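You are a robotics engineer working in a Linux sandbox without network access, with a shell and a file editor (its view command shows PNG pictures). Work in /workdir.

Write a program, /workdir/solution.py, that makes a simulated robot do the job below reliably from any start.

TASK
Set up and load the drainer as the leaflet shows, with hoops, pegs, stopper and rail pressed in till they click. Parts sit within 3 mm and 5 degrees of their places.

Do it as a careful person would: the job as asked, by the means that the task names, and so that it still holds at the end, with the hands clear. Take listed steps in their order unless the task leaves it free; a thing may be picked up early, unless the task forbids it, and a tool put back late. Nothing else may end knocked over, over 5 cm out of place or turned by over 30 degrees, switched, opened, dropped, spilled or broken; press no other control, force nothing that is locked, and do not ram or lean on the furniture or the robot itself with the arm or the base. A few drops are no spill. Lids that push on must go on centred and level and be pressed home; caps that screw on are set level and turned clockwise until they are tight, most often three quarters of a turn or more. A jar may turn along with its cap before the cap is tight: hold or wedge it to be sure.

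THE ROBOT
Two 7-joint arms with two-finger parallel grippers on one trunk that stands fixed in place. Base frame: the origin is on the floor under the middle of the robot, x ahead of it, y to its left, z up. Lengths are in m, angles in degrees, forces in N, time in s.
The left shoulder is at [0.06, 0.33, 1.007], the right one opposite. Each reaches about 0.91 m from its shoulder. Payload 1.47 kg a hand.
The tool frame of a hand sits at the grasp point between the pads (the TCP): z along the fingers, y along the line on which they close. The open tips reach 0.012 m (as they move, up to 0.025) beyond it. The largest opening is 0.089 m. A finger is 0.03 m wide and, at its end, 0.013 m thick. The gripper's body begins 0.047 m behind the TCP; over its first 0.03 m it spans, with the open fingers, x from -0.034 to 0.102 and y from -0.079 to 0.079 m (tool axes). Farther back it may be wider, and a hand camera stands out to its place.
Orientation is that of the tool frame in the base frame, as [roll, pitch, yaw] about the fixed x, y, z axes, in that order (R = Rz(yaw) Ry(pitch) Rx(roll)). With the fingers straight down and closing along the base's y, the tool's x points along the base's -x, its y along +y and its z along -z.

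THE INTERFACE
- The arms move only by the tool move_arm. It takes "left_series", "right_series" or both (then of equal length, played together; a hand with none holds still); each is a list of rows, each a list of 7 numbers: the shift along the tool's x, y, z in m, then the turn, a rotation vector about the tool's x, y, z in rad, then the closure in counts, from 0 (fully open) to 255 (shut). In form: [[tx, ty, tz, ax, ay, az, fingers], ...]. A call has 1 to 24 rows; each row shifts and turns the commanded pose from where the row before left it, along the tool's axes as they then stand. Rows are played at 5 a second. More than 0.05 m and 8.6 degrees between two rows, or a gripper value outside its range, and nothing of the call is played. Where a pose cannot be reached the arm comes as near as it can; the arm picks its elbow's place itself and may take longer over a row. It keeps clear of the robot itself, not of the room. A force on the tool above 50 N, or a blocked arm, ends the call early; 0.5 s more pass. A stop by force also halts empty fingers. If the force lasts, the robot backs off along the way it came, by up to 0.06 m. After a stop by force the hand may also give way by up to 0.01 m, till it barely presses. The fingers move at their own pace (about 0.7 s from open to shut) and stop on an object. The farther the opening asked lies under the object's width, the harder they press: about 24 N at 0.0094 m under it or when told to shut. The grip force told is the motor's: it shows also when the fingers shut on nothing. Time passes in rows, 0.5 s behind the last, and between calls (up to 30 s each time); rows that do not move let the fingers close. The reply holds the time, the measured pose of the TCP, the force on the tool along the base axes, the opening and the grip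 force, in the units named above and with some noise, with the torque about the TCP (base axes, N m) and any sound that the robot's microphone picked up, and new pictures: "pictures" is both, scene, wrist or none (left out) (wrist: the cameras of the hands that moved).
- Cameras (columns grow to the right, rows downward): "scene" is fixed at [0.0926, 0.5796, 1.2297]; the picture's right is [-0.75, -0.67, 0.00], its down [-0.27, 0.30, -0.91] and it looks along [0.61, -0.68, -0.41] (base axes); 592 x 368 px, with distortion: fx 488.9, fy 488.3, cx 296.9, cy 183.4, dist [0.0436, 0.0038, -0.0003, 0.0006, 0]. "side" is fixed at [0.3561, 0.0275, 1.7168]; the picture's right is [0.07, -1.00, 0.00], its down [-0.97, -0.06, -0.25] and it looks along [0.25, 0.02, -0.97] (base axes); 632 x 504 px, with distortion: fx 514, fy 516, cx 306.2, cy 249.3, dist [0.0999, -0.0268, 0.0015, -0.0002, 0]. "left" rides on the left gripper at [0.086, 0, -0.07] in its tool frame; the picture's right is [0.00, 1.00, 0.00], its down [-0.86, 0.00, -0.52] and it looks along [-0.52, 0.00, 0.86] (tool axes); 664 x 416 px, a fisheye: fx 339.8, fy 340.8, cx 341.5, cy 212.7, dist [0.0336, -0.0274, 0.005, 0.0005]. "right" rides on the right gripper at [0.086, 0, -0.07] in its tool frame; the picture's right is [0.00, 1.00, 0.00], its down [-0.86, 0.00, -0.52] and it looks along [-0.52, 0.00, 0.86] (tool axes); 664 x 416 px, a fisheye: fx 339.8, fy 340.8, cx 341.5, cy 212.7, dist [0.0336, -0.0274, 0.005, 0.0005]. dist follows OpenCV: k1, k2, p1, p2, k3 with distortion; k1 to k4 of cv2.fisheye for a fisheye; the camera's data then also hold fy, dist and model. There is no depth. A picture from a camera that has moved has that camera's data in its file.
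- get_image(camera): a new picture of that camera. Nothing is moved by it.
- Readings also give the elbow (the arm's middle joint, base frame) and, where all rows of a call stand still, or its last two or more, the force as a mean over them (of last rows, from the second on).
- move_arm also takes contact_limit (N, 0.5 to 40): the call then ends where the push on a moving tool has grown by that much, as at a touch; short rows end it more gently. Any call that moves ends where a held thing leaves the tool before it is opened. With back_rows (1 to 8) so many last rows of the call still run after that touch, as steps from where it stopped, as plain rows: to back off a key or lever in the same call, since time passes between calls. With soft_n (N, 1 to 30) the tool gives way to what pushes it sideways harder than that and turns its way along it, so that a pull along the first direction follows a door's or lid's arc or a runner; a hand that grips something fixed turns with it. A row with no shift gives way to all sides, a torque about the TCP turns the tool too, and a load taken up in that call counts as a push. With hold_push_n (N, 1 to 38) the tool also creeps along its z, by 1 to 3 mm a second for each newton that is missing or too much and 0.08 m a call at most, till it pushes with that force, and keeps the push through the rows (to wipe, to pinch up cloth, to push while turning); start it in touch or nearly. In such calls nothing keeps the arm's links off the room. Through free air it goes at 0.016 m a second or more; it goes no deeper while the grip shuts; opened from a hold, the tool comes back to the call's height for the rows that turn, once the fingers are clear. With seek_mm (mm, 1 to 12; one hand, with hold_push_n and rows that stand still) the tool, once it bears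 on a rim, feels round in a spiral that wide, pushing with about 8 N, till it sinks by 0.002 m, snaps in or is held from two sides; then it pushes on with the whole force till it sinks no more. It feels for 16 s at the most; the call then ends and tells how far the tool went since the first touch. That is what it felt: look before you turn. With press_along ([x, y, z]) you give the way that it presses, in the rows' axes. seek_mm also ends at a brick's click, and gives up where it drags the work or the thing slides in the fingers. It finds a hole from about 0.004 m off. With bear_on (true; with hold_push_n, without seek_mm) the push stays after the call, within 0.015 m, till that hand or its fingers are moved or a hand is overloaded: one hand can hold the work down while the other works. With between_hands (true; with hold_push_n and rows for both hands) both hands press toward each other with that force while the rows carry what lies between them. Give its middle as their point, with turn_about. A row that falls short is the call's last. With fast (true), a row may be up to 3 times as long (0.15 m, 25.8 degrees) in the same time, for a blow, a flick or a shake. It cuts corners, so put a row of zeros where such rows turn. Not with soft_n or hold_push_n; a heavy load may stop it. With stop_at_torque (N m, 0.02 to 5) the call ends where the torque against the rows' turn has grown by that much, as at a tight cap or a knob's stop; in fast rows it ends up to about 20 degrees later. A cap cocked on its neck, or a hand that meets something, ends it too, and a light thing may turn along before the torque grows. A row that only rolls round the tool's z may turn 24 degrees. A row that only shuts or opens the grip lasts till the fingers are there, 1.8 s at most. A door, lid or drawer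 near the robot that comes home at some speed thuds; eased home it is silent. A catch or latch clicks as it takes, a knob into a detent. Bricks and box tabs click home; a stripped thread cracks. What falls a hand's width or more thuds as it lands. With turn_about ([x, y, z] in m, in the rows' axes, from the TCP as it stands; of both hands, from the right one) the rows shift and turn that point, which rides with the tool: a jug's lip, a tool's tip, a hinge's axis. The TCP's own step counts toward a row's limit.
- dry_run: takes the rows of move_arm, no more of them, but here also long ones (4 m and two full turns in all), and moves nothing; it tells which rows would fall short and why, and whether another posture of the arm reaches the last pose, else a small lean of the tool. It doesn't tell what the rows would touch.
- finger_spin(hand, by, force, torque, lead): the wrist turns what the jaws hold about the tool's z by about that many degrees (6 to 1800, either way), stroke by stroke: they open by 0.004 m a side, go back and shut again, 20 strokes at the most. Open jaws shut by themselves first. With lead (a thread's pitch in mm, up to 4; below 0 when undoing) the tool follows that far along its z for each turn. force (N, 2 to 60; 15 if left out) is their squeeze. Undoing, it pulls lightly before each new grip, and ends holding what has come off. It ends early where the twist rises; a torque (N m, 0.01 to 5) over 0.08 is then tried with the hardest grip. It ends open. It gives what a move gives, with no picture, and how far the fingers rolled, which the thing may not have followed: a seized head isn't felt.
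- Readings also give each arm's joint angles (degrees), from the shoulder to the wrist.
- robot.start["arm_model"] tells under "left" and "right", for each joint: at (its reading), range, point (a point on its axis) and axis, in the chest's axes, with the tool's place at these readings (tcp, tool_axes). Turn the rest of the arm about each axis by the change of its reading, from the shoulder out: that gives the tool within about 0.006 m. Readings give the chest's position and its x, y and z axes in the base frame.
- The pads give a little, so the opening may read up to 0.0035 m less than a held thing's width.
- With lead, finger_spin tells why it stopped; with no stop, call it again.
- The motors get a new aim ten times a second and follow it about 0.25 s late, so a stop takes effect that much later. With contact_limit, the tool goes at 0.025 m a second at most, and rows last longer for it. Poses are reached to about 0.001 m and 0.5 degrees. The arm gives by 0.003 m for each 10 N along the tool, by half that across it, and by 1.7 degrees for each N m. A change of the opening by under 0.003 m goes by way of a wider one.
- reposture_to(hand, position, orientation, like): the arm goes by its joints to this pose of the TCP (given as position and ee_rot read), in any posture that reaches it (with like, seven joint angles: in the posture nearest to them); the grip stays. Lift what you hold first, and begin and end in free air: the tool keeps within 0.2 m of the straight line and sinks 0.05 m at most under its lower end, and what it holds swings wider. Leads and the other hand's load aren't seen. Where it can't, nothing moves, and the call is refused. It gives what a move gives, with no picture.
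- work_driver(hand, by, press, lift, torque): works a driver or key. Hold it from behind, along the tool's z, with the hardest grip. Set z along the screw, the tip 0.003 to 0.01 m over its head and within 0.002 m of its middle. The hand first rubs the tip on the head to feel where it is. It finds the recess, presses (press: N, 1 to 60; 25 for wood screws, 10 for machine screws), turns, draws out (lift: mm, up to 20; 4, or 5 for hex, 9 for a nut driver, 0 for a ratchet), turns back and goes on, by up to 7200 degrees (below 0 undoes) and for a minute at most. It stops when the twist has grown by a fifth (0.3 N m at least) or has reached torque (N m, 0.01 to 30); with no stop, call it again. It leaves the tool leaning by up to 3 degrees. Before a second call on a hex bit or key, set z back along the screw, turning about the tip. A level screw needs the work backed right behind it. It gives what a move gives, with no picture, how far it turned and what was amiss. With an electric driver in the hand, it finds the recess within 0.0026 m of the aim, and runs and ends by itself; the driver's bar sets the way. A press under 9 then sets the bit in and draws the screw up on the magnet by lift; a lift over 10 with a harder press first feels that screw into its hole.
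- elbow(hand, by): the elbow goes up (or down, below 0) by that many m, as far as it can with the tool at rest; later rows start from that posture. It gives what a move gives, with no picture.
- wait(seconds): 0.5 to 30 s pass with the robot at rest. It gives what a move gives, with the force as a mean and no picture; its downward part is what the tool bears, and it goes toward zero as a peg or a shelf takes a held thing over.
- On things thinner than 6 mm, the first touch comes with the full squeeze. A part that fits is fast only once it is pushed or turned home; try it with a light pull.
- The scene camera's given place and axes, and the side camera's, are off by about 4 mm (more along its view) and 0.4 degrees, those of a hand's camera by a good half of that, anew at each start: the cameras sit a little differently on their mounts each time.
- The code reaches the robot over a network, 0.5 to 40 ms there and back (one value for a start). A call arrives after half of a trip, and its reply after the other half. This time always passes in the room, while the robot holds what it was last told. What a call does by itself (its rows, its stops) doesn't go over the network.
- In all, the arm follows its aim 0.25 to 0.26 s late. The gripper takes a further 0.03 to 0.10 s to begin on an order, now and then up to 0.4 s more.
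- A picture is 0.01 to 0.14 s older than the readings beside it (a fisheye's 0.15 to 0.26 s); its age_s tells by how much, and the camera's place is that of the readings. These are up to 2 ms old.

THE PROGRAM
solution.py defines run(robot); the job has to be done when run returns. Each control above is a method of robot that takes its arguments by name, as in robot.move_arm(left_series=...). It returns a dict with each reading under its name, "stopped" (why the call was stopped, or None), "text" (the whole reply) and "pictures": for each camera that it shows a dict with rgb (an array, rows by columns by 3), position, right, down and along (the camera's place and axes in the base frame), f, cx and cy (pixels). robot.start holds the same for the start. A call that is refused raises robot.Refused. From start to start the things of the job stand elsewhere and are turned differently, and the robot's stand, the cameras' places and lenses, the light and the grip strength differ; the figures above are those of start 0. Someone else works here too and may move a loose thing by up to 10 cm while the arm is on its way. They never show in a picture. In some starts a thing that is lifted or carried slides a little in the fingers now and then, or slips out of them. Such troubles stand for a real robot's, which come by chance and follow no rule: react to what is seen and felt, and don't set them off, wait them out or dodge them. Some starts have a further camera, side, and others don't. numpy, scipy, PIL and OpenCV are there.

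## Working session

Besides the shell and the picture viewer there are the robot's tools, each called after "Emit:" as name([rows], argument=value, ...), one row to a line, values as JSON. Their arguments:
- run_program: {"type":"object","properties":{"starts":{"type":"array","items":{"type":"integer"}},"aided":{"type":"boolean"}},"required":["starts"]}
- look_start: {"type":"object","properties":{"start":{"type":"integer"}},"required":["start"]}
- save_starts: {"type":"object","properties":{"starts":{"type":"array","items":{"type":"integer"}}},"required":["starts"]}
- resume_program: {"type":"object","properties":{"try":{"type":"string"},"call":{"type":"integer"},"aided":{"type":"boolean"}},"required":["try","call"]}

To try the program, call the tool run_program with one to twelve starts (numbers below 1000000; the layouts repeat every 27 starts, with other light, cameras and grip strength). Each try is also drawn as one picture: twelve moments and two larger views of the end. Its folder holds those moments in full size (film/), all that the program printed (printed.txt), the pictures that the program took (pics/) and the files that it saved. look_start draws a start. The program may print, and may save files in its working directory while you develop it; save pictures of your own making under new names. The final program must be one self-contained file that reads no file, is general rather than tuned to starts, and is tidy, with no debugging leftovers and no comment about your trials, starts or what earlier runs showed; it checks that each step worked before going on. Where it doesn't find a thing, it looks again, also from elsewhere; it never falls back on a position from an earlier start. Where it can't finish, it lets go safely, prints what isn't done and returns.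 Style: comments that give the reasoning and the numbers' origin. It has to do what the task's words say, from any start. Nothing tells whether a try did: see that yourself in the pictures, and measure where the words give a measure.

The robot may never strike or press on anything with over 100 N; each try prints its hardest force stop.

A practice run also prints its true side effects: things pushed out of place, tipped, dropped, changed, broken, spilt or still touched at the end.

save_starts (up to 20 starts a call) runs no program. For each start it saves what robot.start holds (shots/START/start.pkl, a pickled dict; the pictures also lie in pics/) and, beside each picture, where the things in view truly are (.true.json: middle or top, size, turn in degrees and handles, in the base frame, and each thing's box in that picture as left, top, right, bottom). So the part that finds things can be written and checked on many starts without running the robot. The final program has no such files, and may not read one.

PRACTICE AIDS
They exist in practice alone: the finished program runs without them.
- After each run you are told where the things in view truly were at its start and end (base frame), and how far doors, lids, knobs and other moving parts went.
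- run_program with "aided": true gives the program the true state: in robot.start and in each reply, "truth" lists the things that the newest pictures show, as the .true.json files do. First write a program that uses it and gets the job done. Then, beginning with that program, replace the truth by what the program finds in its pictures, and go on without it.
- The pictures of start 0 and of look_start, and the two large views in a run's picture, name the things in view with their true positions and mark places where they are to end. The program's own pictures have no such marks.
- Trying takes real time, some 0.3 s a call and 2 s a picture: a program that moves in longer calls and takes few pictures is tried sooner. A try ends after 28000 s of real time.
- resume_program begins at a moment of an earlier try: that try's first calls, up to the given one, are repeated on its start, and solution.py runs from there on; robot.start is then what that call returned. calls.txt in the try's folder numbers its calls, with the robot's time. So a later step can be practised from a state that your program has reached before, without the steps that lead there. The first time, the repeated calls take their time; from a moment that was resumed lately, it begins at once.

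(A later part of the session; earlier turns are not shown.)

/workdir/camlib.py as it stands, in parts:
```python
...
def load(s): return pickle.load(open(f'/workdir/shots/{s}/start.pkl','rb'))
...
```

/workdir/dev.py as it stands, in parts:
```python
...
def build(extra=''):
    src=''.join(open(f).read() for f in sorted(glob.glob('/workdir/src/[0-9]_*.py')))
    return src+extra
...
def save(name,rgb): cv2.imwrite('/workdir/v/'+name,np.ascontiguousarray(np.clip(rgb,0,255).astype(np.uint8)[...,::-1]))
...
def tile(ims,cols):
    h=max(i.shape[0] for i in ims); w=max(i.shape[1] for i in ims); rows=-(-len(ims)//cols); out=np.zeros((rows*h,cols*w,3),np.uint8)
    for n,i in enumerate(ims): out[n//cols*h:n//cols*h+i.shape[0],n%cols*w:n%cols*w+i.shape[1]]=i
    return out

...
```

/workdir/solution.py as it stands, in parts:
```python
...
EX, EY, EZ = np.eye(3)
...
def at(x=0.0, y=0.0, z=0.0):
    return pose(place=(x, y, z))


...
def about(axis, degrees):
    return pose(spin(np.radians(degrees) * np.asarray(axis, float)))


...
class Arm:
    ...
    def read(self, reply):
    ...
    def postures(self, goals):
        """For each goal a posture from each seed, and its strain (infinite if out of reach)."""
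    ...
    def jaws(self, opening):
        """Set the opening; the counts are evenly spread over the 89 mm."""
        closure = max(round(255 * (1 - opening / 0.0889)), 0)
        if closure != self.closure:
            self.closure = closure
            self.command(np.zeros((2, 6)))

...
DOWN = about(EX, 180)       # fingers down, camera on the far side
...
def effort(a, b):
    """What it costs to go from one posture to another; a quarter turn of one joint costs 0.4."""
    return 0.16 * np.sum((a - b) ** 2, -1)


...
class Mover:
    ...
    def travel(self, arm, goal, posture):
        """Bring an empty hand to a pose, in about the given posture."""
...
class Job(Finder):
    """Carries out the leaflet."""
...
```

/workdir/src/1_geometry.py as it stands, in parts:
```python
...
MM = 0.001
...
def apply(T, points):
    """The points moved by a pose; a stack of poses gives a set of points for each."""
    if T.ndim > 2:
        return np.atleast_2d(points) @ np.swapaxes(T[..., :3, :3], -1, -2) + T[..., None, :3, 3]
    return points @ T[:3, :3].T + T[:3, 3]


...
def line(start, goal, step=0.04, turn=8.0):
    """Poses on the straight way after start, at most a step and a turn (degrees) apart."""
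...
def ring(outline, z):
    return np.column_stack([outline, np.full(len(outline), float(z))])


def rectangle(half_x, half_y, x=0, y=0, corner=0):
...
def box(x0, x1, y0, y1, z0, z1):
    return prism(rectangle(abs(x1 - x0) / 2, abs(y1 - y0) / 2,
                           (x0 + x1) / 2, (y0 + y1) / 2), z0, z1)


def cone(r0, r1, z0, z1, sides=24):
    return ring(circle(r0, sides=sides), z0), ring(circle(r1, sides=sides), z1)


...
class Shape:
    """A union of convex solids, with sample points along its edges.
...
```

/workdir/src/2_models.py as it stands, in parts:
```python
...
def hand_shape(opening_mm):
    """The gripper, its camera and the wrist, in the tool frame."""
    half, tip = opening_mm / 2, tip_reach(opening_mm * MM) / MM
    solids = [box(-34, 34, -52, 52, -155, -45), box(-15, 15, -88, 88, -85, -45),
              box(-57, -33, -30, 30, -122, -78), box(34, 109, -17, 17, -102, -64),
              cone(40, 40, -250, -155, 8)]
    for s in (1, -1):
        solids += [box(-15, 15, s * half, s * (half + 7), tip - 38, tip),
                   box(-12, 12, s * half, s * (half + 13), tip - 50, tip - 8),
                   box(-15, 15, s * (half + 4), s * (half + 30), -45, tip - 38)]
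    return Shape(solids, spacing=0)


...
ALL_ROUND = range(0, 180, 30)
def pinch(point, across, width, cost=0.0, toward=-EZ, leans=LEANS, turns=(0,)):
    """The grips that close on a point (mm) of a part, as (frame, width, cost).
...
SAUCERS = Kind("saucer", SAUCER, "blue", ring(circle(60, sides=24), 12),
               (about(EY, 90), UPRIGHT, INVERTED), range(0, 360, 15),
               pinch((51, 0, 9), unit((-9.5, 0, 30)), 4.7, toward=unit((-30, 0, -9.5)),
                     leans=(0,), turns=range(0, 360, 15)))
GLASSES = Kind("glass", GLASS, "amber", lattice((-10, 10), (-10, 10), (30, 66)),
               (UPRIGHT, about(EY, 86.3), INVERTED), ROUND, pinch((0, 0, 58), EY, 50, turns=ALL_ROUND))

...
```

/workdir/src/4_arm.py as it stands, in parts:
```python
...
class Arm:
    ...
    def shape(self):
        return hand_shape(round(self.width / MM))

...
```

```bash
cd /workdir && cat dev.py sim.py t8.py t9.py e7.py mont.py; ls runs v | head -100
```

```text
import sys,glob,pickle,time,types,os
import numpy as np, cv2
def build(extra=''):
    src=''.join(open(f).read() for f in sorted(glob.glob('/workdir/src/[0-9]_*.py')))
    return src+extra
exec(compile(build(),'sol','exec'))
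def save(name,rgb): cv2.imwrite('/workdir/v/'+name,np.ascontiguousarray(np.clip(rgb,0,255).astype(np.uint8)[...,::-1]))
class FArm:
    def __init__(s,n): s.name=n; s.mount=np.eye(4)
class FThing:
    def __init__(s,name,shape,pose_): s.name,s.shape,s.pose=name,shape,pose_
    @property
    def middle(s): return apply(s.pose,s.shape.middle)
SH={'drainer base':BASE,'brown parts board':BOARD,'saucer hoop':HOOP,'orange peg':PEG,'black drain stopper':STOPPER,'steel rail':RAIL,'hooked cutlery cup':CUP,'cup divider':DIVIDER,'saucer':SAUCER,'amber tea glass':GLASS}
KD={n:[k for k in (TRAY,PARTS_BOARD,HOOPS,PEGS,STOPPERS,RAILS,CUPS,DIVIDERS,SAUCERS,GLASSES) if k.shape is sh][0] for n,sh in SH.items()}
def true_pose(t):
    sh=SH[t['name']]; tilt=t.get('tilt',0); T=about(EZ,t['yaw'])
    if t['name']=='cup divider': T=T@about(EX,tilt)
    elif t['name']=='saucer': T=T@about(EY,tilt)
    T=shifted(T,np.array(t['centre'])-apply(T,sh.middle))
    return T
def true_things(tr):
    out=[]
    for t in tr:
        if t['name'] in SH and not any(o.name==t['name'] and np.linalg.norm(o.c-t['centre'])<0.01 for o in out):
            o=Thing(KD[t['name']],true_pose(t)); o.name=t['name']; o.c=np.array(t['centre']); o.t=t; out.append(o)
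    return out
def load_survey(f):
    d=pickle.load(open(f,'rb')); arms={h:FArm(h) for h in('left','right')}
    V=[]
    for i,v in enumerate(d['views']):
        a=arms[v['hand']]; a.pose=pose(v['R'],v['p']); c=v['pic']
        if i<2: a.mount=inverse(a.pose)@pose(spin(spin_of(np.column_stack([c[k] for k in('right','down','along')]))),c['position'])
        V.append(View(c,a,[(hand_shape(round(v['w']*1000)),a.pose)]))
    return d,arms,V
def overlay(view,found,k=2,gain=1.0):
    im=cv2.resize(np.clip(view.lens['rgb']*gain,0,255).astype(np.uint8),None,fx=k,fy=k,interpolation=cv2.INTER_CUBIC)
    for t in found:
        if t.view is not view: continue
        for p,a in zip(t.pixels,t.agreement()):
            q=np.round((p+0.5)*k-0.5).astype(int); cv2.circle(im,tuple(q),0 if k<4 else 1,(0,255,0) if a>0.5 else (255,0,255),-1)
    return im
def tile(ims,cols):
    h=max(i.shape[0] for i in ims); w=max(i.shape[1] for i in ims); rows=-(-len(ims)//cols); out=np.zeros((rows*h,cols*w,3),np.uint8)
    for n,i in enumerate(ims): out[n//cols*h:n//cols*h+i.shape[0],n%cols*w:n%cols*w+i.shape[1]]=i
    return out

def edge_stats(data,shape,round_=False):
    """data: list of traces of that shape. Displacement of each edge line, in the part's frame (mm)."""
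    from collections import defaultdict
    G=defaultdict(list)
    for t in data:
        k=np.argmax(t.strength*np.exp(-0.5*(t.offsets/1.5)**2),1); i=np.arange(len(k)); o=t.offsets[i,k]; w=(t.strength*np.exp(-0.5*(t.offsets/2.0)**2))[i,k]
        sl=t.slope@t.T[:3,:3]*MM
        for c,oo,ww,s_,tw in zip(t.chosen,o,w,sl,t.weight):
            p=shape.points[c]*1000; a=shape.along[c]
            if round_:
                r=np.hypot(*p[:2]); key=('side',round(p[2]/20)*20) if shape.smooth[c] else ('r%.1f'%r if 0 else 'r%d'%round(r),'z%.1f'%p[2]); J=[s_[:2]@p[:2]/r,s_[2]]
            else:
                ax=np.argmax(np.abs(a))
                if abs(a[ax])<0.999: continue
                oth=[j for j in range(3) if j!=ax]; key=tuple('%s%.1f'%('xyz'[j],p[j]) for j in oth); J=s_[oth]
            G[key].append((*J,oo,ww,tw))
    for key in sorted(G,key=str):
        A=np.array(G[key]); w=A[:,3]*A[:,4]
        if A[:,4].sum()<15: continue
        H=(A[:,:2].T*w)@A[:,:2]+np.eye(2)*0.02*w.sum(); x=np.linalg.solve(H,(A[:,:2].T*w)@A[:,2])
        print('   ',key,'n %d seen %.2f'%(A[:,4].sum(),w.sum()/A[:,4].sum()),x.round(2),'sd',np.sqrt(np.diag(np.linalg.inv(H))*w.sum()).round(1))
"""Kinematic stand-in for the robot: checks that plans exist and how long they take."""
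from dev import *
import json
np.set_printoptions(precision=2,suppress=True,linewidth=200)
def layout(s):
    T=[]
    for f in glob.glob(f'/workdir/shots/{s}/pics/*.true.json'):
        d=json.load(open(f)); T+=d if isinstance(d,list) else d['things']
    S=true_things(T)
    if not any(t.kind is PARTS_BOARD for t in S):
        y=[t for t in S if t.kind is RAILS][0].c[1]+0.185; b=Thing(PARTS_BOARD,at(0.656,y,0.752)@about(EZ,-90)); S.append(b)
    b=[t for t in S if t.kind is PARTS_BOARD][0]; b.pose=at(*b.pose[:2,3],0.752)@about(EZ,-90)
    return S
class Fake:
    class Refused(Exception): pass
    def __init__(s,n):
        s.start=pickle.load(open(f'/workdir/shots/{n}/start.pkl','rb')); s.k={h:Arm(s,h) for h in('left','right')}; s.t=0; s.rep=0; s.job=None; s.worst=1
        for a in s.k.values(): a.pose=a.forward(a.joints)[0]
    def reply(s,stop=None,text=''):
        r=dict(stopped=stop,text=text,pictures=s.start['pictures'])
        for h,a in s.k.items():
            r[h+'_position']=a.pose[:3,3]; r[h+'_ee_rot']=Rotation.from_matrix(a.pose[:3,:3]).as_euler('xyz',degrees=True); r[h+'_joint angles']=np.degrees(a.joints); r[h+'_gripper_width']=a.width
        return r
    def move_arm(s,pictures=None,contact_limit=None,**kw):
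        text=''; stop=None
        for h,a in s.k.items():
            rows=kw.get(h+'_series')
            if rows is None: continue
            assert len(rows)<=24
            for r in rows:
                assert np.linalg.norm(r[:3])<=0.05 and np.degrees(np.linalg.norm(r[3:6]))<=8.6,r
                if contact_limit==13: text='heard: snap'; break
                if contact_limit==3 and s.left(h)<0.0005: stop='touch'; break
                a.pose=a.pose@pose(spin(r[3:6]),r[:3]); a.joints,ok=a.solve(a.pose,a.joints,5); s.t+=0.2
                if not ok or (a.joints<a.limits[:,0]).any() or (a.joints>a.limits[:,1]).any(): print('   !! short',h,np.degrees(a.joints))
                s.z=getattr(s,'z',0)+r[2]
                A=s.job.arms[h=='right']
                if A.load: A.load.pose=a.pose@A.hold
                s.worst=min(s.worst,a.distance_to(s.k['left' if h=='right' else 'right'],a.joints))
            a.width=s.w if r[6]==255 else 0.0888-0.000349*r[6]
        s.t+=0.5
        return s.reply(stop,text)
    def left(s,h): A=s.job.arms[h=='right']; return s.job.height_left(A,s.job.cur)
    def reposture_to(s,hand,position,orientation,like):
        a=s.k[hand]; a.pose=pose(Rotation.from_euler('xyz',orientation,degrees=True).as_matrix(),position); a.joints,ok=a.solve(a.pose,np.radians(like),20); s.t+=5; s.rep+=1
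        if not ok or np.isinf(a.strain(a.joints)): print('   !! reposture',np.degrees(a.joints),ok)
        return s.reply()
class SJ(Job):
    def calibrate(s,a,b):
        s.things=layout(s.n); s.board=s.all_of(PARTS_BOARD)[0]; s.room=[Thing(SURROUNDINGS,s.board.pose)]; return True
    def identify(s,*a): return [1]
    def confirm(s,*a): return True
    def audit(s,*a): pass
    def lower(s,arm,step,aside): s.cur=step; return Job.lower(s,arm,step,aside)
    def fetch(s,thing,grip):
        s.robot.w=grip.width; Job.fetch(s,thing,grip); a=grip.arm
        s.note='%s %s cost %.1f w%.0f+%.0f tool z%s x%s q%s'%(thing.kind.name,a.side,grip.cost,grip.width*1e3,grip.spare*1e3,a.pose[:3,2],a.pose[:3,0],np.degrees(a.joints).round().astype(int))
    def measure(s,arm,step,lookers):
        o=lookers[-1]; ray=(o.pose@o.mount)[:3,3]-arm.load.middle
        if V: print('  ',s.note,'-> z',arm.pose[:3,2],'x',arm.pose[:3,0],np.degrees(arm.joints).round().astype(int),'obs',len(lookers),ray,'t%.0f'%s.robot.t,'rep',s.robot.rep)
        s.costs.append(s.note.split()[0][:3]+s.note.split()[1][0].upper()+s.note.split()[3]+('' if len(lookers)==2 else '!'))
    def check(s,thing,step,views): s.holders[thing],step.part=s.holder_of(step),thing
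if __name__=='__main__':
    V=len(sys.argv)==2
    for n in map(int,sys.argv[1:]):
        t0=time.time(); r=Fake(n); j=SJ(r); r.job=j; j.n=n; j.costs=[]
        try: j.work(); j.finish()
        except Trouble as e: print('TROUBLE',e)
        print(n,'done',sum(bool(s.part) for s in j.steps),'t %.0f rep %d cpu %.0f arms %.3f'%(r.t,r.rep,time.time()-t0,r.worst),*j.costs,flush=True)
from sim import *
def assembled(n,upto):
    r=Fake(n); j=SJ(r); r.job=j; j.n=n; j.costs=[]; j.calibrate(0,0)
    for st in j.steps[:upto]:
        th=[t for t in j.all_of(st.kind) if t not in j.holders][0]; th.pose=j.goal_of(st)[0]; j.holders[th]=j.holder_of(st); st.part=th
    return j
if __name__=='__main__':
    j=assembled(0,8); st=j.steps[8]; th=j.all_of(DIVIDERS)[0]; goal,entry=j.goal_of(st); k=DIVIDERS
    for g in range(len(k.frames)):
        if not (g<8 or abs(k.frames[g][2,2])<0.4 and g<58): continue
        for gl in goal@k.twins:
            for d in (0.004,0.002):
                hold=at(z=tip_reach(k.widths[g])-d)@inverse(k.frames[g]); a=th.pose@inverse(hold); b=gl@inverse(hold)
                if a[2,2]>-0.5 or b[0,2]<0: continue
                print(g,d,a[:3,2],b[:3,2],b[:3,0],'%.1f %.1f'%(j.clearance(a,k.widths[g],0.012,th)*1e3,j.clearance(b,k.widths[g],0.007,th)*1e3),[(A.postures(a)[1].min().round(1),A.postures(b)[1].min().round(1)) for A in j.arms], {t.kind.name:round(gaps(hand_shape(34),b[None],[t],0.008)[0]*1e3,1) for t in j.obstacles(th) if gaps(hand_shape(34),b[None],[t],0.008)[0]<0.008})
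from t8 import *
for up in (11,12):
    j=assembled(0,up); st=j.steps[up]; th=[t for t in j.all_of(GLASSES) if t not in j.holders][0]; goal,entry=j.goal_of(st); k=GLASSES; R=[]
    for g in range(len(k.frames)):
        if k.frames[g][2,2]>-0.6: continue
        for d in (0.012,0.004):
            hold=at(z=tip_reach(k.widths[g])-d)@inverse(k.frames[g]); b=goal@inverse(hold)
            S=[A.postures(b)[1].min().round(1) for A in j.arms]
            if min(S)>5: continue
            R.append((j.clearance(b,k.widths[g],0.007,th)*1e3,d,b[:3,2],b[:3,0],S,{t.kind.name:round(gaps(hand_shape(57),b[None],[t],0.008)[0]*1e3,1) for t in j.obstacles(th) if gaps(hand_shape(57),b[None],[t],0.008)[0]<0.008},hand_shape(57).nearest(apply(hold,k.shape.points),0.005)))
    for r in sorted(R,key=lambda r:-r[0])[:8]: print('%.1f'%r[0],*r[1:])
    print()

def run(robot):
    import pickle
    j=Job(robot); L,R=j.arms; out=[]
    def go(a,T):
        P,S=a.postures(T); k=np.argmin(S+effort(P,a.joints)); print(S.round(1)); j.travel(a,T,P[k])
    j.park(L)
    for name,roll in (('face',0),('side',-80)):
        go(R,at(0.62,-0.08,0.98)@about(EZ,10)@about(EY,-60)@DOWN@about(EZ,roll))
        if name=='face':
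            t=apply(R.pose,np.array([0,0,-0.06])); eye=t+0.30*unit(R.pose[:3,0]+0.25*EY+0.2*R.pose[:3,2])
            T=aimed(eye[None],t,np.arange(0,360,15.))@inverse(L.mount); P,S=L.postures(T); k=np.argmin(S.min(1)); go(L,T[k]); print(L.distance_to(R,L.joints))
        for w in ((0.089,0.057,0.034,0.012) if name=='face' else (0.057,)):
            R.jaws(w); v=j.look(L)[0]
            out.append(dict(name=name,rgb=v.image,tool=v.tool,mount=L.mount,lens={k:x for k,x in L.lens.items()},R=R.pose,w=R.width))
    pickle.dump(out,open('hand.pkl','wb'))
import sys,cv2,numpy as np,glob
# usage: mont.py out scale cols files...
out=sys.argv[1]; sc=float(sys.argv[2]); cols=int(sys.argv[3]); T=[]
for f in sys.argv[4:]:
    crop=None
    if ':' in f: f,c=f.split(':'); crop=[int(x) for x in c.split(',')]
    im=cv2.imread(f)
    if crop: im=im[crop[1]:crop[3],crop[0]:crop[2]]
    im=cv2.resize(im,None,fx=sc,fy=sc,interpolation=cv2.INTER_CUBIC if sc>1 else cv2.INTER_AREA)
    cv2.putText(im,f.split('/')[-1][:-4],(5,18),0,0.6,(0,0,255),2); T.append(im)
h=max(t.shape[0] for t in T); w=max(t.shape[1] for t in T)
T=[cv2.copyMakeBorder(t,0,h-t.shape[0],0,w-t.shape[1],0) for t in T]
while len(T)%cols: T.append(T[0]*0)
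cv2.imwrite('/workdir/v/'+out,np.vstack([np.hstack(T[i:i+cols]) for i in range(0,len(T),cols)]))
runs:
003_start11
004_start0
005_start21
006_start21
007_start0
008_start0
009_start28
009_start31
009_start33
009_start35
009_start36
009_start37
009_start38
009_start39
009_start40
009_start44
009_start50
009_start53
010_start0

v:
a.png
b.png
clutter.png
m0.png
m1.png
t7a.txt
t7b.txt
```

View /workdir/start0/pics/000_scene.png

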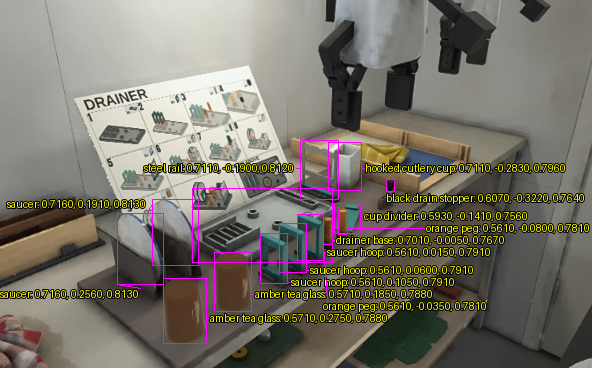

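View /workdir/start0/pics/000_side.png

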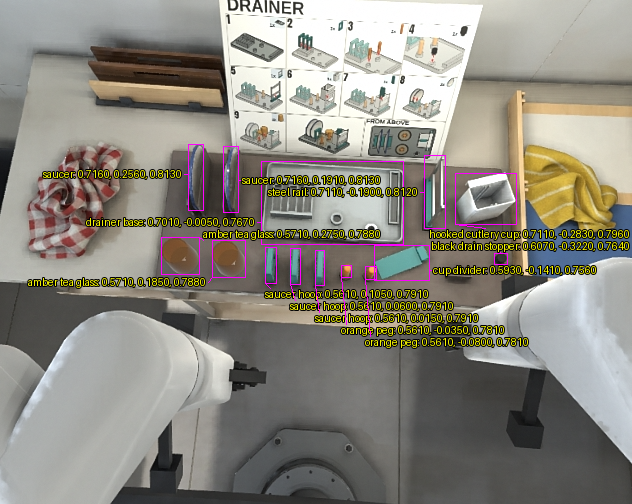

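```bash
cd /workdir && cat > e7.py <<'EOF'

def run(robot):
    import pickle
    j=Job(robot); L,R=j.arms; out=[]
    cam=robot.start["pictures"]["scene"]; eye=np.array(cam["position"])
    spot=eye+0.36*np.array(cam["along"])+np.array([0,0,-0.07])
    head=np.degrees(np.arctan2(cam["along"][1],cam["along"][0]))
    for name,roll in (('face',0),('side',90)):
        T=at(*spot)@about(EZ,head+roll)@DOWN
        if name=='face': T=at(*spot)@about(EZ,head)@about(EY,10)@DOWN
        P,S=L.postures(T); print(S.round(1)); k=np.argmin(S+effort(P,L.joints))
        try: j.travel(L,T,P[k])
        except Trouble as e: print(e)
        for w in ((0.089,0.057,0.034,0.012) if name=='face' else (0.057,)):
            L.jaws(w); robot.wait(seconds=0.5); r=robot.get_image(camera='scene')
            out.append(dict(name=name,pic=r['pictures']['scene'],T=L.pose,w=L.width))
    pickle.dump(out,open('hand.pkl','wb'))
EOF
python3 -c "import dev; open('solution.py','w').write(dev.build(open('e7.py').read()))"
```

```text
(no output)
```

Emit:
run_program(starts=[0])

```text
start 0: the program ran to its end; ended at 19 s after 16 calls; force stops 0; side effects: none; picture: runs/011_start0/film.png
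truly, at the start (base frame, m): drainer base middle [0.701, -0.005, 0.767], turned -90.0 degrees; hooked cutlery cup middle [0.711, -0.283, 0.796], turned 17.0 degrees; cup divider middle [0.593, -0.141, 0.756], turned 25.0 degrees; saucer middle [0.716, 0.191, 0.813], turned -90.0 degrees; saucer middle [0.716, 0.256, 0.813], turned -90.0 degrees; amber tea glass middle [0.571, 0.185, 0.788], turned -90.0 degrees; amber tea glass middle [0.571, 0.275, 0.788], turned -90.0 degrees; saucer hoop middle [0.561, 0.105, 0.791], turned -90.0 degrees; saucer hoop middle [0.561, 0.06, 0.791], turned -90.0 degrees; saucer hoop middle [0.561, 0.015, 0.791], turned -90.0 degrees; orange peg middle [0.561, -0.035, 0.781], turned -90.0 degrees; orange peg middle [0.561, -0.08, 0.781], turned -90.0 degrees; black drain stopper middle [0.607, -0.322, 0.764], turned 60.0 degrees; steel rail middle [0.711, -0.19, 0.812], turned -90.0 degrees
truly, at the end (base frame, m): drainer base middle [0.701, -0.005, 0.767], turned -90.0 degrees; hooked cutlery cup middle [0.711, -0.283, 0.796], turned 17.0 degrees; cup divider middle [0.593, -0.141, 0.756], turned 25.0 degrees; saucer middle [0.716, 0.191, 0.813], turned -90.0 degrees; saucer middle [0.716, 0.256, 0.813], turned -90.0 degrees; amber tea glass middle [0.571, 0.185, 0.788], turned -90.0 degrees; amber tea glass middle [0.571, 0.275, 0.788], turned -90.0 degrees; saucer hoop middle [0.561, 0.105, 0.791], turned -90.0 degrees; saucer hoop middle [0.561, 0.06, 0.791], turned -90.0 degrees; saucer hoop middle [0.561, 0.015, 0.791], turned -90.0 degrees; orange peg middle [0.561, -0.035, 0.781], turned -90.0 degrees; orange peg middle [0.561, -0.08, 0.781], turned -90.0 degrees; black drain stopper middle [0.607, -0.322, 0.764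], turned 60.0 degrees; steel rail middle [0.711, -0.19, 0.812], turned -90.0 degrees
[0.  0.  0.  0.1]
[0.1 0.1 0.1 0.2]
```

```bash
cd /workdir && cat > t10.py <<'EOF'
from dev import *
D=pickle.load(open('runs/011_start0/hand.pkl','rb')); ims=[]
for d in D:
    c=d['pic']; R=np.array([c['right'],c['down'],c['along']]); K=np.array([[c['f'],0,c['cx']],[0,c['fy'],c['cy']],[0,0,1]])
    def proj(P): return cv2.projectPoints((P-c['position'])@R.T,np.zeros(3),np.zeros(3),K,np.array(c['dist'],float))[0][:,0]
    # rectify on the tool's plane
    s=2.5; ys=np.arange(-120,120,1/s); zs=np.arange(-170,40,1/s); Y,Z=np.meshgrid(ys,zs)
    P=np.stack([Y*0,Y,Z] if d['name']=='face' else [Y,Y*0,Z],-1).reshape(-1,3)*MM
    px=proj(apply(d['T'],P)).reshape(*Y.shape,2).astype(np.float32)
    im=cv2.remap(c['rgb'],px[...,0],px[...,1],cv2.INTER_CUBIC); im=(255*(im/255.)**0.55).astype(np.uint8).copy()
    for y in range(-100,101,20): cv2.line(im,(int((y+120)*s),0),(int((y+120)*s),im.shape[0]),(255,255,0) if y else (255,0,0),1)
    for z in range(-160,41,20): cv2.line(im,(0,int((z+170)*s)),(im.shape[1],int((z+170)*s)),(255,255,0) if z else (255,0,0),1)
    ims.append(im); print(d['name'],d['w'])
save('a.png',tile(ims,3))
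EOF
python3 t10.py
```

```text
face 0.0888
face 0.0568
face 0.0341
face 0.0122
side 0.0567
```

View /workdir/v/a.png

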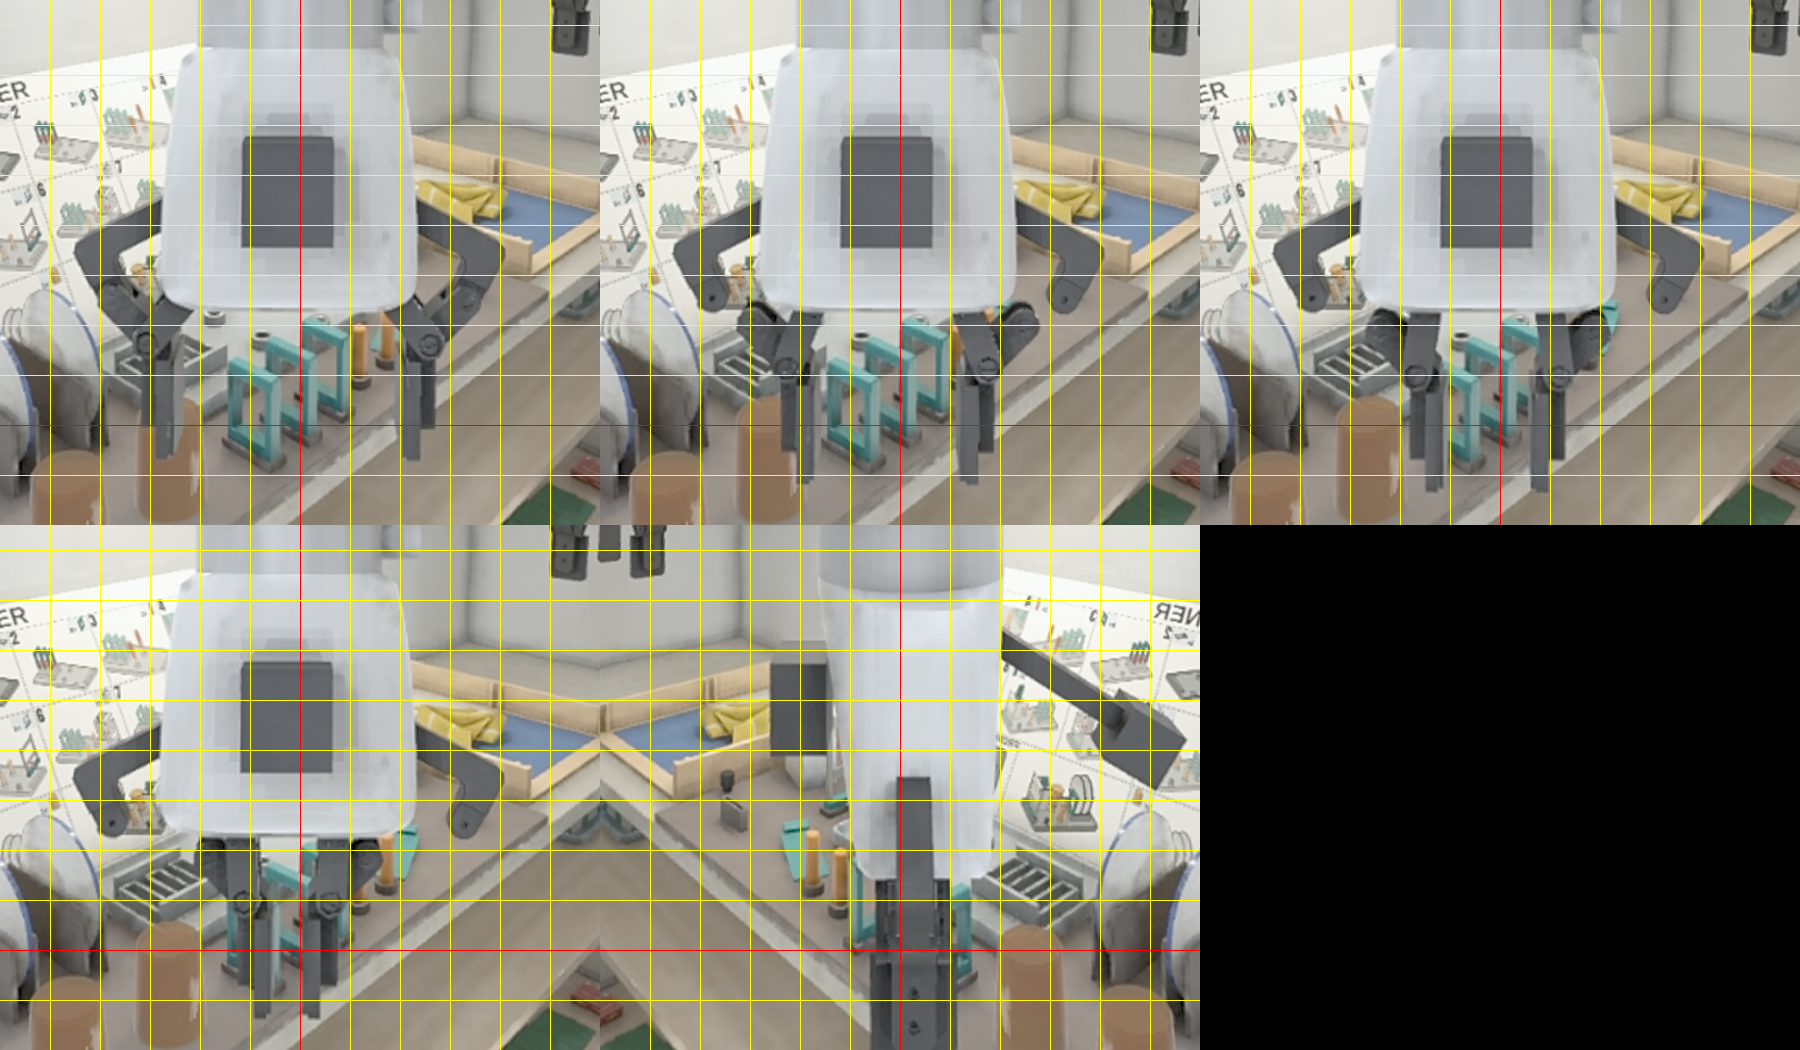

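```bash
cd /workdir && python3 - <<'EOF'
import re
p='src/2_models.py'; s=open(p).read()
old=s[s.index('    solids = [box(-34, 34, -52, 52'):s.index('    return Shape(solids, spacing=0)')]
new='''    solids = [box(-34, 34, -52, 52, -155, -46), box(-57, -33, -18, 18, -122, -78),
              box(34, 80, -8, 8, -132, -88), box(73, 110, -17, 17, -106, -64), cone(40, 40, -250, -155, 8),
              box(-8, 8, -86, 86, -90, -70), (ring(rectangle(8, 86), -70), ring(rectangle(8, 76), -46))]
    for s in (1, -1):
        solids += [box(-15, 15, s * half, s * (half + 7), tip - 38, tip),
                   box(-12, 12, s * half, s * (half + 13), tip - 40, tip - 10),
                   (ring(rectangle(15, 17, 0, s * (half + 19)), tip - 66),
                    ring(rectangle(15, 7, 0, s * (half + 11)), tip - 38))]
'''
s=s.replace(old,new)
s=s.replace('''ROUND, pinch((0, 0, 58), EY, 50, turns=ALL_ROUND))''','''range(0, 360, 15),
               pinch((0, 0, 58), EY, 50, leans=(-60, -45, -30, -20, -10, 0, 10, 20, 30, 45, 60), turns=range(0, 180, 15)))''')
open(p,'w').write(s)
EOF
export OMP_NUM_THREADS=1 OPENBLAS_NUM_THREADS=1; python3 t9.py; time python3 sim.py 0
```

```text
3.9 0.004 [ 0.09  0.15 -0.98] [0.49 0.85 0.17] [np.float64(inf), np.float64(1.0)] {'cup': np.float64(3.9)} 0.003557940660720047
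3.8 0.004 [ 0.12  0.12 -0.98] [-0.7  -0.7  -0.17] [np.float64(inf), np.float64(1.4)] {'cup': np.float64(3.8), 'rail': np.float64(7.6)} 0.0036078027345899134
3.8 0.004 [ 0.12  0.12 -0.98] [0.7  0.7  0.17] [np.float64(inf), np.float64(0.7)] {'cup': np.float64(3.8)} 0.0036078027345899134
1.5 0.004 [ 0.09  0.15 -0.98] [-0.49 -0.85 -0.17] [np.float64(inf), np.float64(1.1)] {'cup': np.float64(3.9), 'divider': np.float64(2.4), 'rail': np.float64(1.5)} 0.003557940660720047
0.5 0.012 [ 0.09  0.15 -0.98] [0.49 0.85 0.17] [np.float64(inf), np.float64(1.0)] {'cup': np.float64(0.5), 'divider': np.float64(5.6)} 0.0031727230742291737
-0.1 0.004 [-0.    0.34 -0.94] [-0.    0.94  0.34] [np.float64(inf), np.float64(1.2)] {'cup': np.float64(5.0), 'divider': np.float64(-0.1)} 0.0036257737743914803
-0.7 0.004 [ 0.09  0.33 -0.94] [0.24 0.91 0.34] [np.float64(inf), np.float64(0.3)] {'cup': np.float64(-0.7), 'divider': np.float64(0.2)} 0.003675377722784458
-1.1 0.004 [ 0.15 -0.09 -0.98] [ 0.85 -0.49  0.17] [np.float64(1.2), np.float64(inf)] {'cup': np.float64(6.5), 'saucer': np.float64(-1.1)} 0.0035688312084889012

8.0 0.004 [ 0.71  0.   -0.71] [-0.71  0.   -0.71] [np.float64(0.3), np.float64(0.3)] {} 0.0034222744333771843
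8.0 0.012 [ 0.68  0.18 -0.71] [-0.68 -0.18 -0.71] [np.float64(0.2), np.float64(0.2)] {} 0.0027727243118475693
8.0 0.004 [ 0.68  0.18 -0.71] [-0.68 -0.18 -0.71] [np.float64(0.2), np.float64(0.2)] {} 0.003348351887758432
8.0 0.004 [ 0.48  0.13 -0.87] [-0.84 -0.22 -0.5 ] [np.float64(0.1), np.float64(0.2)] {} 0.0035402277463953795
8.0 0.004 [-0.12  0.12 -0.98] [-0.7   0.7   0.17] [np.float64(inf), np.float64(0.5)] {} 0.0036186518405365645
8.0 0.004 [ 0.48  0.13 -0.87] [0.84 0.22 0.5 ] [np.float64(0.1), np.float64(0.0)] {} 0.0035402277463953795
8.0 0.004 [ 0.71  0.   -0.71] [0.71 0.   0.71] [np.float64(0.3), np.float64(0.3)] {} 0.0034222744333771843
8.0 0.012 [ 0.68  0.18 -0.71] [0.68 0.18 0.71] [np.float64(0.2), np.float64(0.1)] {} 0.0027727243118475693
Still running in the background as job /tmp/bash_jobs.1000/127a4156ad7d (pid 3199).
```

```bash
cd /workdir && cat /tmp/bash_jobs.1000/127a4156ad7d/stdout | tail -20; kill -- -$(cat /tmp/bash_jobs.1000/127a4156ad7d/pid)
```

```text
3.9 0.004 [ 0.09  0.15 -0.98] [0.49 0.85 0.17] [np.float64(inf), np.float64(1.0)] {'cup': np.float64(3.9)} 0.003557940660720047
3.8 0.004 [ 0.12  0.12 -0.98] [-0.7  -0.7  -0.17] [np.float64(inf), np.float64(1.4)] {'cup': np.float64(3.8), 'rail': np.float64(7.6)} 0.0036078027345899134
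3.8 0.004 [ 0.12  0.12 -0.98] [0.7  0.7  0.17] [np.float64(inf), np.float64(0.7)] {'cup': np.float64(3.8)} 0.0036078027345899134
1.5 0.004 [ 0.09  0.15 -0.98] [-0.49 -0.85 -0.17] [np.float64(inf), np.float64(1.1)] {'cup': np.float64(3.9), 'divider': np.float64(2.4), 'rail': np.float64(1.5)} 0.003557940660720047
0.5 0.012 [ 0.09  0.15 -0.98] [0.49 0.85 0.17] [np.float64(inf), np.float64(1.0)] {'cup': np.float64(0.5), 'divider': np.float64(5.6)} 0.0031727230742291737
-0.1 0.004 [-0.    0.34 -0.94] [-0.    0.94  0.34] [np.float64(inf), np.float64(1.2)] {'cup': np.float64(5.0), 'divider': np.float64(-0.1)} 0.0036257737743914803
-0.7 0.004 [ 0.09  0.33 -0.94] [0.24 0.91 0.34] [np.float64(inf), np.float64(0.3)] {'cup': np.float64(-0.7), 'divider': np.float64(0.2)} 0.003675377722784458
-1.1 0.004 [ 0.15 -0.09 -0.98] [ 0.85 -0.49  0.17] [np.float64(1.2), np.float64(inf)] {'cup': np.float64(6.5), 'saucer': np.float64(-1.1)} 0.0035688312084889012

8.0 0.004 [ 0.71  0.   -0.71] [-0.71  0.   -0.71] [np.float64(0.3), np.float64(0.3)] {} 0.0034222744333771843
8.0 0.012 [ 0.68  0.18 -0.71] [-0.68 -0.18 -0.71] [np.float64(0.2), np.float64(0.2)] {} 0.0027727243118475693
8.0 0.004 [ 0.68  0.18 -0.71] [-0.68 -0.18 -0.71] [np.float64(0.2), np.float64(0.2)] {} 0.003348351887758432
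8.0 0.004 [ 0.48  0.13 -0.87] [-0.84 -0.22 -0.5 ] [np.float64(0.1), np.float64(0.2)] {} 0.0035402277463953795
8.0 0.004 [-0.12  0.12 -0.98] [-0.7   0.7   0.17] [np.float64(inf), np.float64(0.5)] {} 0.0036186518405365645
8.0 0.004 [ 0.48  0.13 -0.87] [0.84 0.22 0.5 ] [np.float64(0.1), np.float64(0.0)] {} 0.0035402277463953795
8.0 0.004 [ 0.71  0.   -0.71] [0.71 0.   0.71] [np.float64(0.3), np.float64(0.3)] {} 0.0034222744333771843
8.0 0.012 [ 0.68  0.18 -0.71] [0.68 0.18 0.71] [np.float64(0.2), np.float64(0.1)] {} 0.0027727243118475693
```

```bash
cd /workdir && sed -i 's/pinch((0, 0, 58), EY, 50, leans/pinch((0, 0, 65), EY, 49, leans/' src/2_models.py && export OMP_NUM_THREADS=1 OPENBLAS_NUM_THREADS=1 && sed -i 's/for up in (11,12)/for up in (11,)/; s/\[:8\]/[:28]/; s/min(S)>5/min(S)>5 or b[0,2]<0/' t9.py && timeout 100 python3 t9.py | sed 's/np.float64//g'
```

```text
8.0 0.004 [ 0.09  0.15 -0.98] [0.49 0.85 0.17] [(inf), (1.1)] {} 0.003964939342748632
7.8 0.004 [ 0.12  0.12 -0.98] [0.7  0.7  0.17] [(inf), (0.7)] {'cup': (7.8)} 0.004035777659821962
7.6 0.004 [ 0.12  0.12 -0.98] [-0.7  -0.7  -0.17] [(inf), (1.4)] {'cup': (7.8), 'rail': (7.6)} 0.004035777659821962
5.4 0.004 [ 0.09 -0.33 -0.94] [ 0.24 -0.91  0.34] [(0.6), (inf)] {'saucer': (5.4)} 0.004126704428252893
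4.4 0.004 [ 0.09  0.15 -0.98] [-0.49 -0.85 -0.17] [(inf), (1.2)] {'divider': (4.4), 'rail': (6.2)} 0.003964939342748632
3.2 0.012 [ 0.09  0.15 -0.98] [0.49 0.85 0.17] [(inf), (1.1)] {'cup': (3.2)} 0.003557940660720047
3.2 0.012 [ 0.12  0.12 -0.98] [-0.7  -0.7  -0.17] [(inf), (1.4)] {'cup': (3.2)} 0.0036078027345899134
3.2 0.012 [ 0.12  0.12 -0.98] [0.7  0.7  0.17] [(inf), (0.7)] {'cup': (3.2)} 0.0036078027345899134
2.4 0.004 [ 0.09  0.33 -0.94] [0.24 0.91 0.34] [(inf), (0.3)] {'cup': (2.4), 'divider': (5.9)} 0.004059129440058363
2.3 0.004 [ 0.17  0.3  -0.94] [0.47 0.81 0.34] [(inf), (0.0)] {'cup': (2.3), 'divider': (5.8)} 0.003943158247210924
1.7 0.004 [ 0.12 -0.12 -0.98] [-0.7   0.7  -0.17] [(2.4), (inf)] {'saucer': (1.7)} 0.004024101769703765
1.7 0.004 [ 0.12 -0.12 -0.98] [ 0.7  -0.7   0.17] [(1.6), (inf)] {'saucer': (1.7)} 0.004024101769703765
1.5 0.012 [ 0.09  0.15 -0.98] [-0.49 -0.85 -0.17] [(inf), (1.2)] {'cup': (3.2), 'divider': (1.5), 'rail': (2.3)} 0.003557940660720047
1.4 0.004 [ 0.15  0.09 -0.98] [0.85 0.49 0.17] [(inf), (0.6)] {'cup': (1.5), 'divider': (1.4), 'saucer': (1.4)} 0.004067933926784926
-0.1 0.012 [ 0.09  0.33 -0.94] [0.24 0.91 0.34] [(inf), (0.3)] {'cup': (1.7), 'divider': (-0.1)} 0.0034835018641475035
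-0.9 0.004 [ 0.17 -0.3  -0.94] [ 0.47 -0.81  0.34] [(0.1), (inf)] {'saucer': (-0.9)} 0.004078824474553783
-1.0 0.012 [ 0.15  0.09 -0.98] [0.85 0.49 0.17] [(inf), (0.6)] {'cup': (-1.2), 'divider': (1.4), 'saucer': (-1.0)} 0.003490107547048614
-1.0 0.012 [ 0.15 -0.09 -0.98] [ 0.85 -0.49  0.17] [(1.4), (inf)] {'cup': (5.3), 'divider': (7.1), 'saucer': (-1.0)} 0.0035688312084889012
-1.1 0.004 [ 0.15 -0.09 -0.98] [ 0.85 -0.49  0.17] [(1.3), (inf)] {'saucer': (-1.1)} 0.003954048794979775
-1.1 0.012 [ 0.12 -0.12 -0.98] [ 0.7  -0.7   0.17] [(1.7), (inf)] {'saucer': (-1.1)} 0.0036186518405365645
-1.2 0.004 [ 0.24  0.24 -0.94] [-0.66 -0.66 -0.34] [(inf), (0.4)] {'cup': (-1.2), 'divider': (-0.2)} 0.0039915544518638255
-1.2 0.004 [ 0.24  0.24 -0.94] [0.66 0.66 0.34] [(inf), (0.0)] {'cup': (-1.2), 'divider': (-0.2)} 0.0039915544518638255
-2.1 0.004 [ 0.17 -0.04 -0.98] [-0.95  0.25 -0.17] [(2.7), (1.3)] {'cup': (6.7), 'divider': (0.1), 'saucer': (-1.8)} 0.0040699785460050035
-2.1 0.004 [ 0.17 -0.04 -0.98] [ 0.95 -0.25  0.17] [(1.4), (1.3)] {'cup': (6.7), 'divider': (0.1), 'saucer': (-1.8)} 0.0040699785460050035
-2.2 0.012 [ 0.09 -0.33 -0.94] [ 0.24 -0.91  0.34] [(0.6), (inf)] {'saucer': (-2.2)} 0.0035727750642353326
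-2.9 0.004 [ 0.17  0.   -0.98] [-0.98  0.   -0.17] [(inf), (1.2)] {'cup': (4.2), 'divider': (-2.0), 'saucer': (-2.9)} 0.004000100813113496
-2.9 0.004 [ 0.17  0.   -0.98] [0.98 0.   0.17] [(inf), (0.8)] {'cup': (4.2), 'divider': (-2.0), 'saucer': (-2.9)} 0.004000100813113496
-3.3 0.004 [ 0.33 -0.09 -0.94] [-0.91  0.24 -0.34] [(1.0), (0.1)] {'divider': (6.3), 'saucer': (-3.3), 'hoop': (6.0)} 0.004069978546005007
```

```bash
cd /workdir && export OMP_NUM_THREADS=1 OPENBLAS_NUM_THREADS=1 && (timeout -s INT 150 python3 -u sim.py 0 2>&1 | tail -50)
```

```text
   hoop left cost 0.1 w12+12 tool z[ 0.17 -0.   -0.98] x[0.98 0.   0.17] q[ 33  26   1 107 -10  39  41] -> z [ 0.17 -0.   -0.98] x [0.98 0.   0.17] [21 39 -1 80 -4 52 23] obs 2 [-0.1  -0.49  0.23] t74 rep 4
   hoop left cost 0.7 w50+12 tool z[-0.   -0.17 -0.98] x[ 0.   -0.98  0.17] q[  7  27  20 109   0  42 -65] -> z [-0.   -0.17 -0.98] x [ 0.   -0.98  0.17] [  9  49  17  65  -4  64 -69] obs 2 [-0.13 -0.23  0.18] t105 rep 5
   hoop left cost 0.9 w50+12 tool z[-0.   -0.17 -0.98] x[ 0.   -0.98  0.17] q[  2  24  21 113   2  41 -71] -> z [-0.   -0.17 -0.98] x [ 0.   -0.98  0.17] [ 11  52  18  59  -6  66 -66] obs 2 [-0.13 -0.23  0.18] t142 rep 7
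   peg left cost 0.2 w14+12 tool z[ 0.17 -0.3  -0.94] x[ 0.47 -0.81  0.34] q[ 23  34  16 104  -2  24 -23] -> z [ 0.3  -0.17 -0.94] x [ 0.81 -0.47  0.34] [25 51  3 68 -1 41 -3] obs 2 [-0.   -0.26  0.18] t171 rep 7
   peg left cost 0.1 w14+12 tool z[ 0.15 -0.09 -0.98] x[ 0.85 -0.49  0.17] q[ 34  32   3 102  -4  36   9] -> z [ 0.15 -0.09 -0.98] x [ 0.85 -0.49  0.17] [28 44  3 76 -2 50  1] obs 1 [ 0.06 -0.03  0.12] t191 rep 7
   stopper right cost 0.6 w18+12 tool z[ 0. -0. -1.] x[0.5  0.87 0.  ] q[ -3  28   4 110  -3  42 -57] -> z [ 0.  0. -1.] x [-0.  1.  0.] [ 14  43  13  81 -10  58 -61] obs 2 [-0.16  0.5   0.34] t220 rep 7
   rail right cost 0.0 w5+12 tool z[ 0.17 -0.   -0.98] x[0.98 0.   0.17] q[16 36 -4 86  0 49 13] -> z [ 0.17 -0.   -0.98] x [0.98 0.   0.17] [21 39 -3 74 -1 57 19] obs 2 [-0.23  0.54  0.29] t241 rep 7
   cup right cost 1.0 w57+12 tool z[-0.05  0.17 -0.98] x[-0.29  0.94  0.17] q[ -10   47   17   71   -3   66 -104] -> z [ 0.17 -0.   -0.98] x [0.98 0.   0.17] [23 42 -2 69 -3 59 22] obs 2 [-0.23  0.51  0.28] t268 rep 7
   divider right cost 6.3 w27+12 tool z[-0.05  0.11 -0.99] x[-0.42  0.9   0.12] q[  -3   36   17  101   -4   46 -101] -> z [ 0.98 -0.   -0.17] x [-0.17  0.   -0.98] [  18   18    9  114 -137   40  -33] obs 2 [0.   0.08 0.31] t300 rep 7
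   saucer left cost 0.1 w5+12 tool z[ 0.25  0.29 -0.93] x[0.97 0.   0.26] q[ 21  35  -4  87 -24  51  35] -> z [ 0.25  0.3  -0.92] x [0.97 0.   0.26] [ 30  38  -2  66 -23  73  37] obs 2 [-0.22 -0.51  0.22] t340 rep 8
   saucer left cost 0.3 w5+12 tool z[ 0.25  0.29 -0.93] x[0.97 0.   0.26] q[ 16  32  -5  93 -23  47  30] -> z [ 0.48  0.3  -0.83] x [0.87 0.   0.5 ] [ 35  29  -3  85 -36  56  56] obs 2 [ 0.13 -0.23  0.18] t367 rep 8
   glass right cost 1.5 w49+12 tool z[ 0.    0.34 -0.94] x[0.   0.94 0.34] q[ 44  49  -5  71  25  49 -63] -> z [ 0.17  0.3  -0.94] x [0.47 0.81 0.34] [ 29  48 -13  60  26  58 -50] obs 2 [-0.    0.26  0.19] t407 rep 9
   glass right cost 0.4 w49+12 tool z[ 0.35  0.35 -0.87] x[0.61 0.61 0.5 ] q[49 55  1 69 -7 26 11] -> z [ 0.48  0.13 -0.87] x [0.84 0.22 0.5 ] [ 38  27 -10 103  -7  22  21] obs 2 [0.13 0.23 0.19] t448 rep 10
0 done 13 t 465 rep 10 cpu 47 arms 0.036 hooL0.1 hooL0.7 hooL0.9 pegL0.2 pegL0.1! stoR0.6 raiR0.0 cupR1.0 divR6.3 sauL0.1 sauL0.3 glaR1.5 glaR0.4
```

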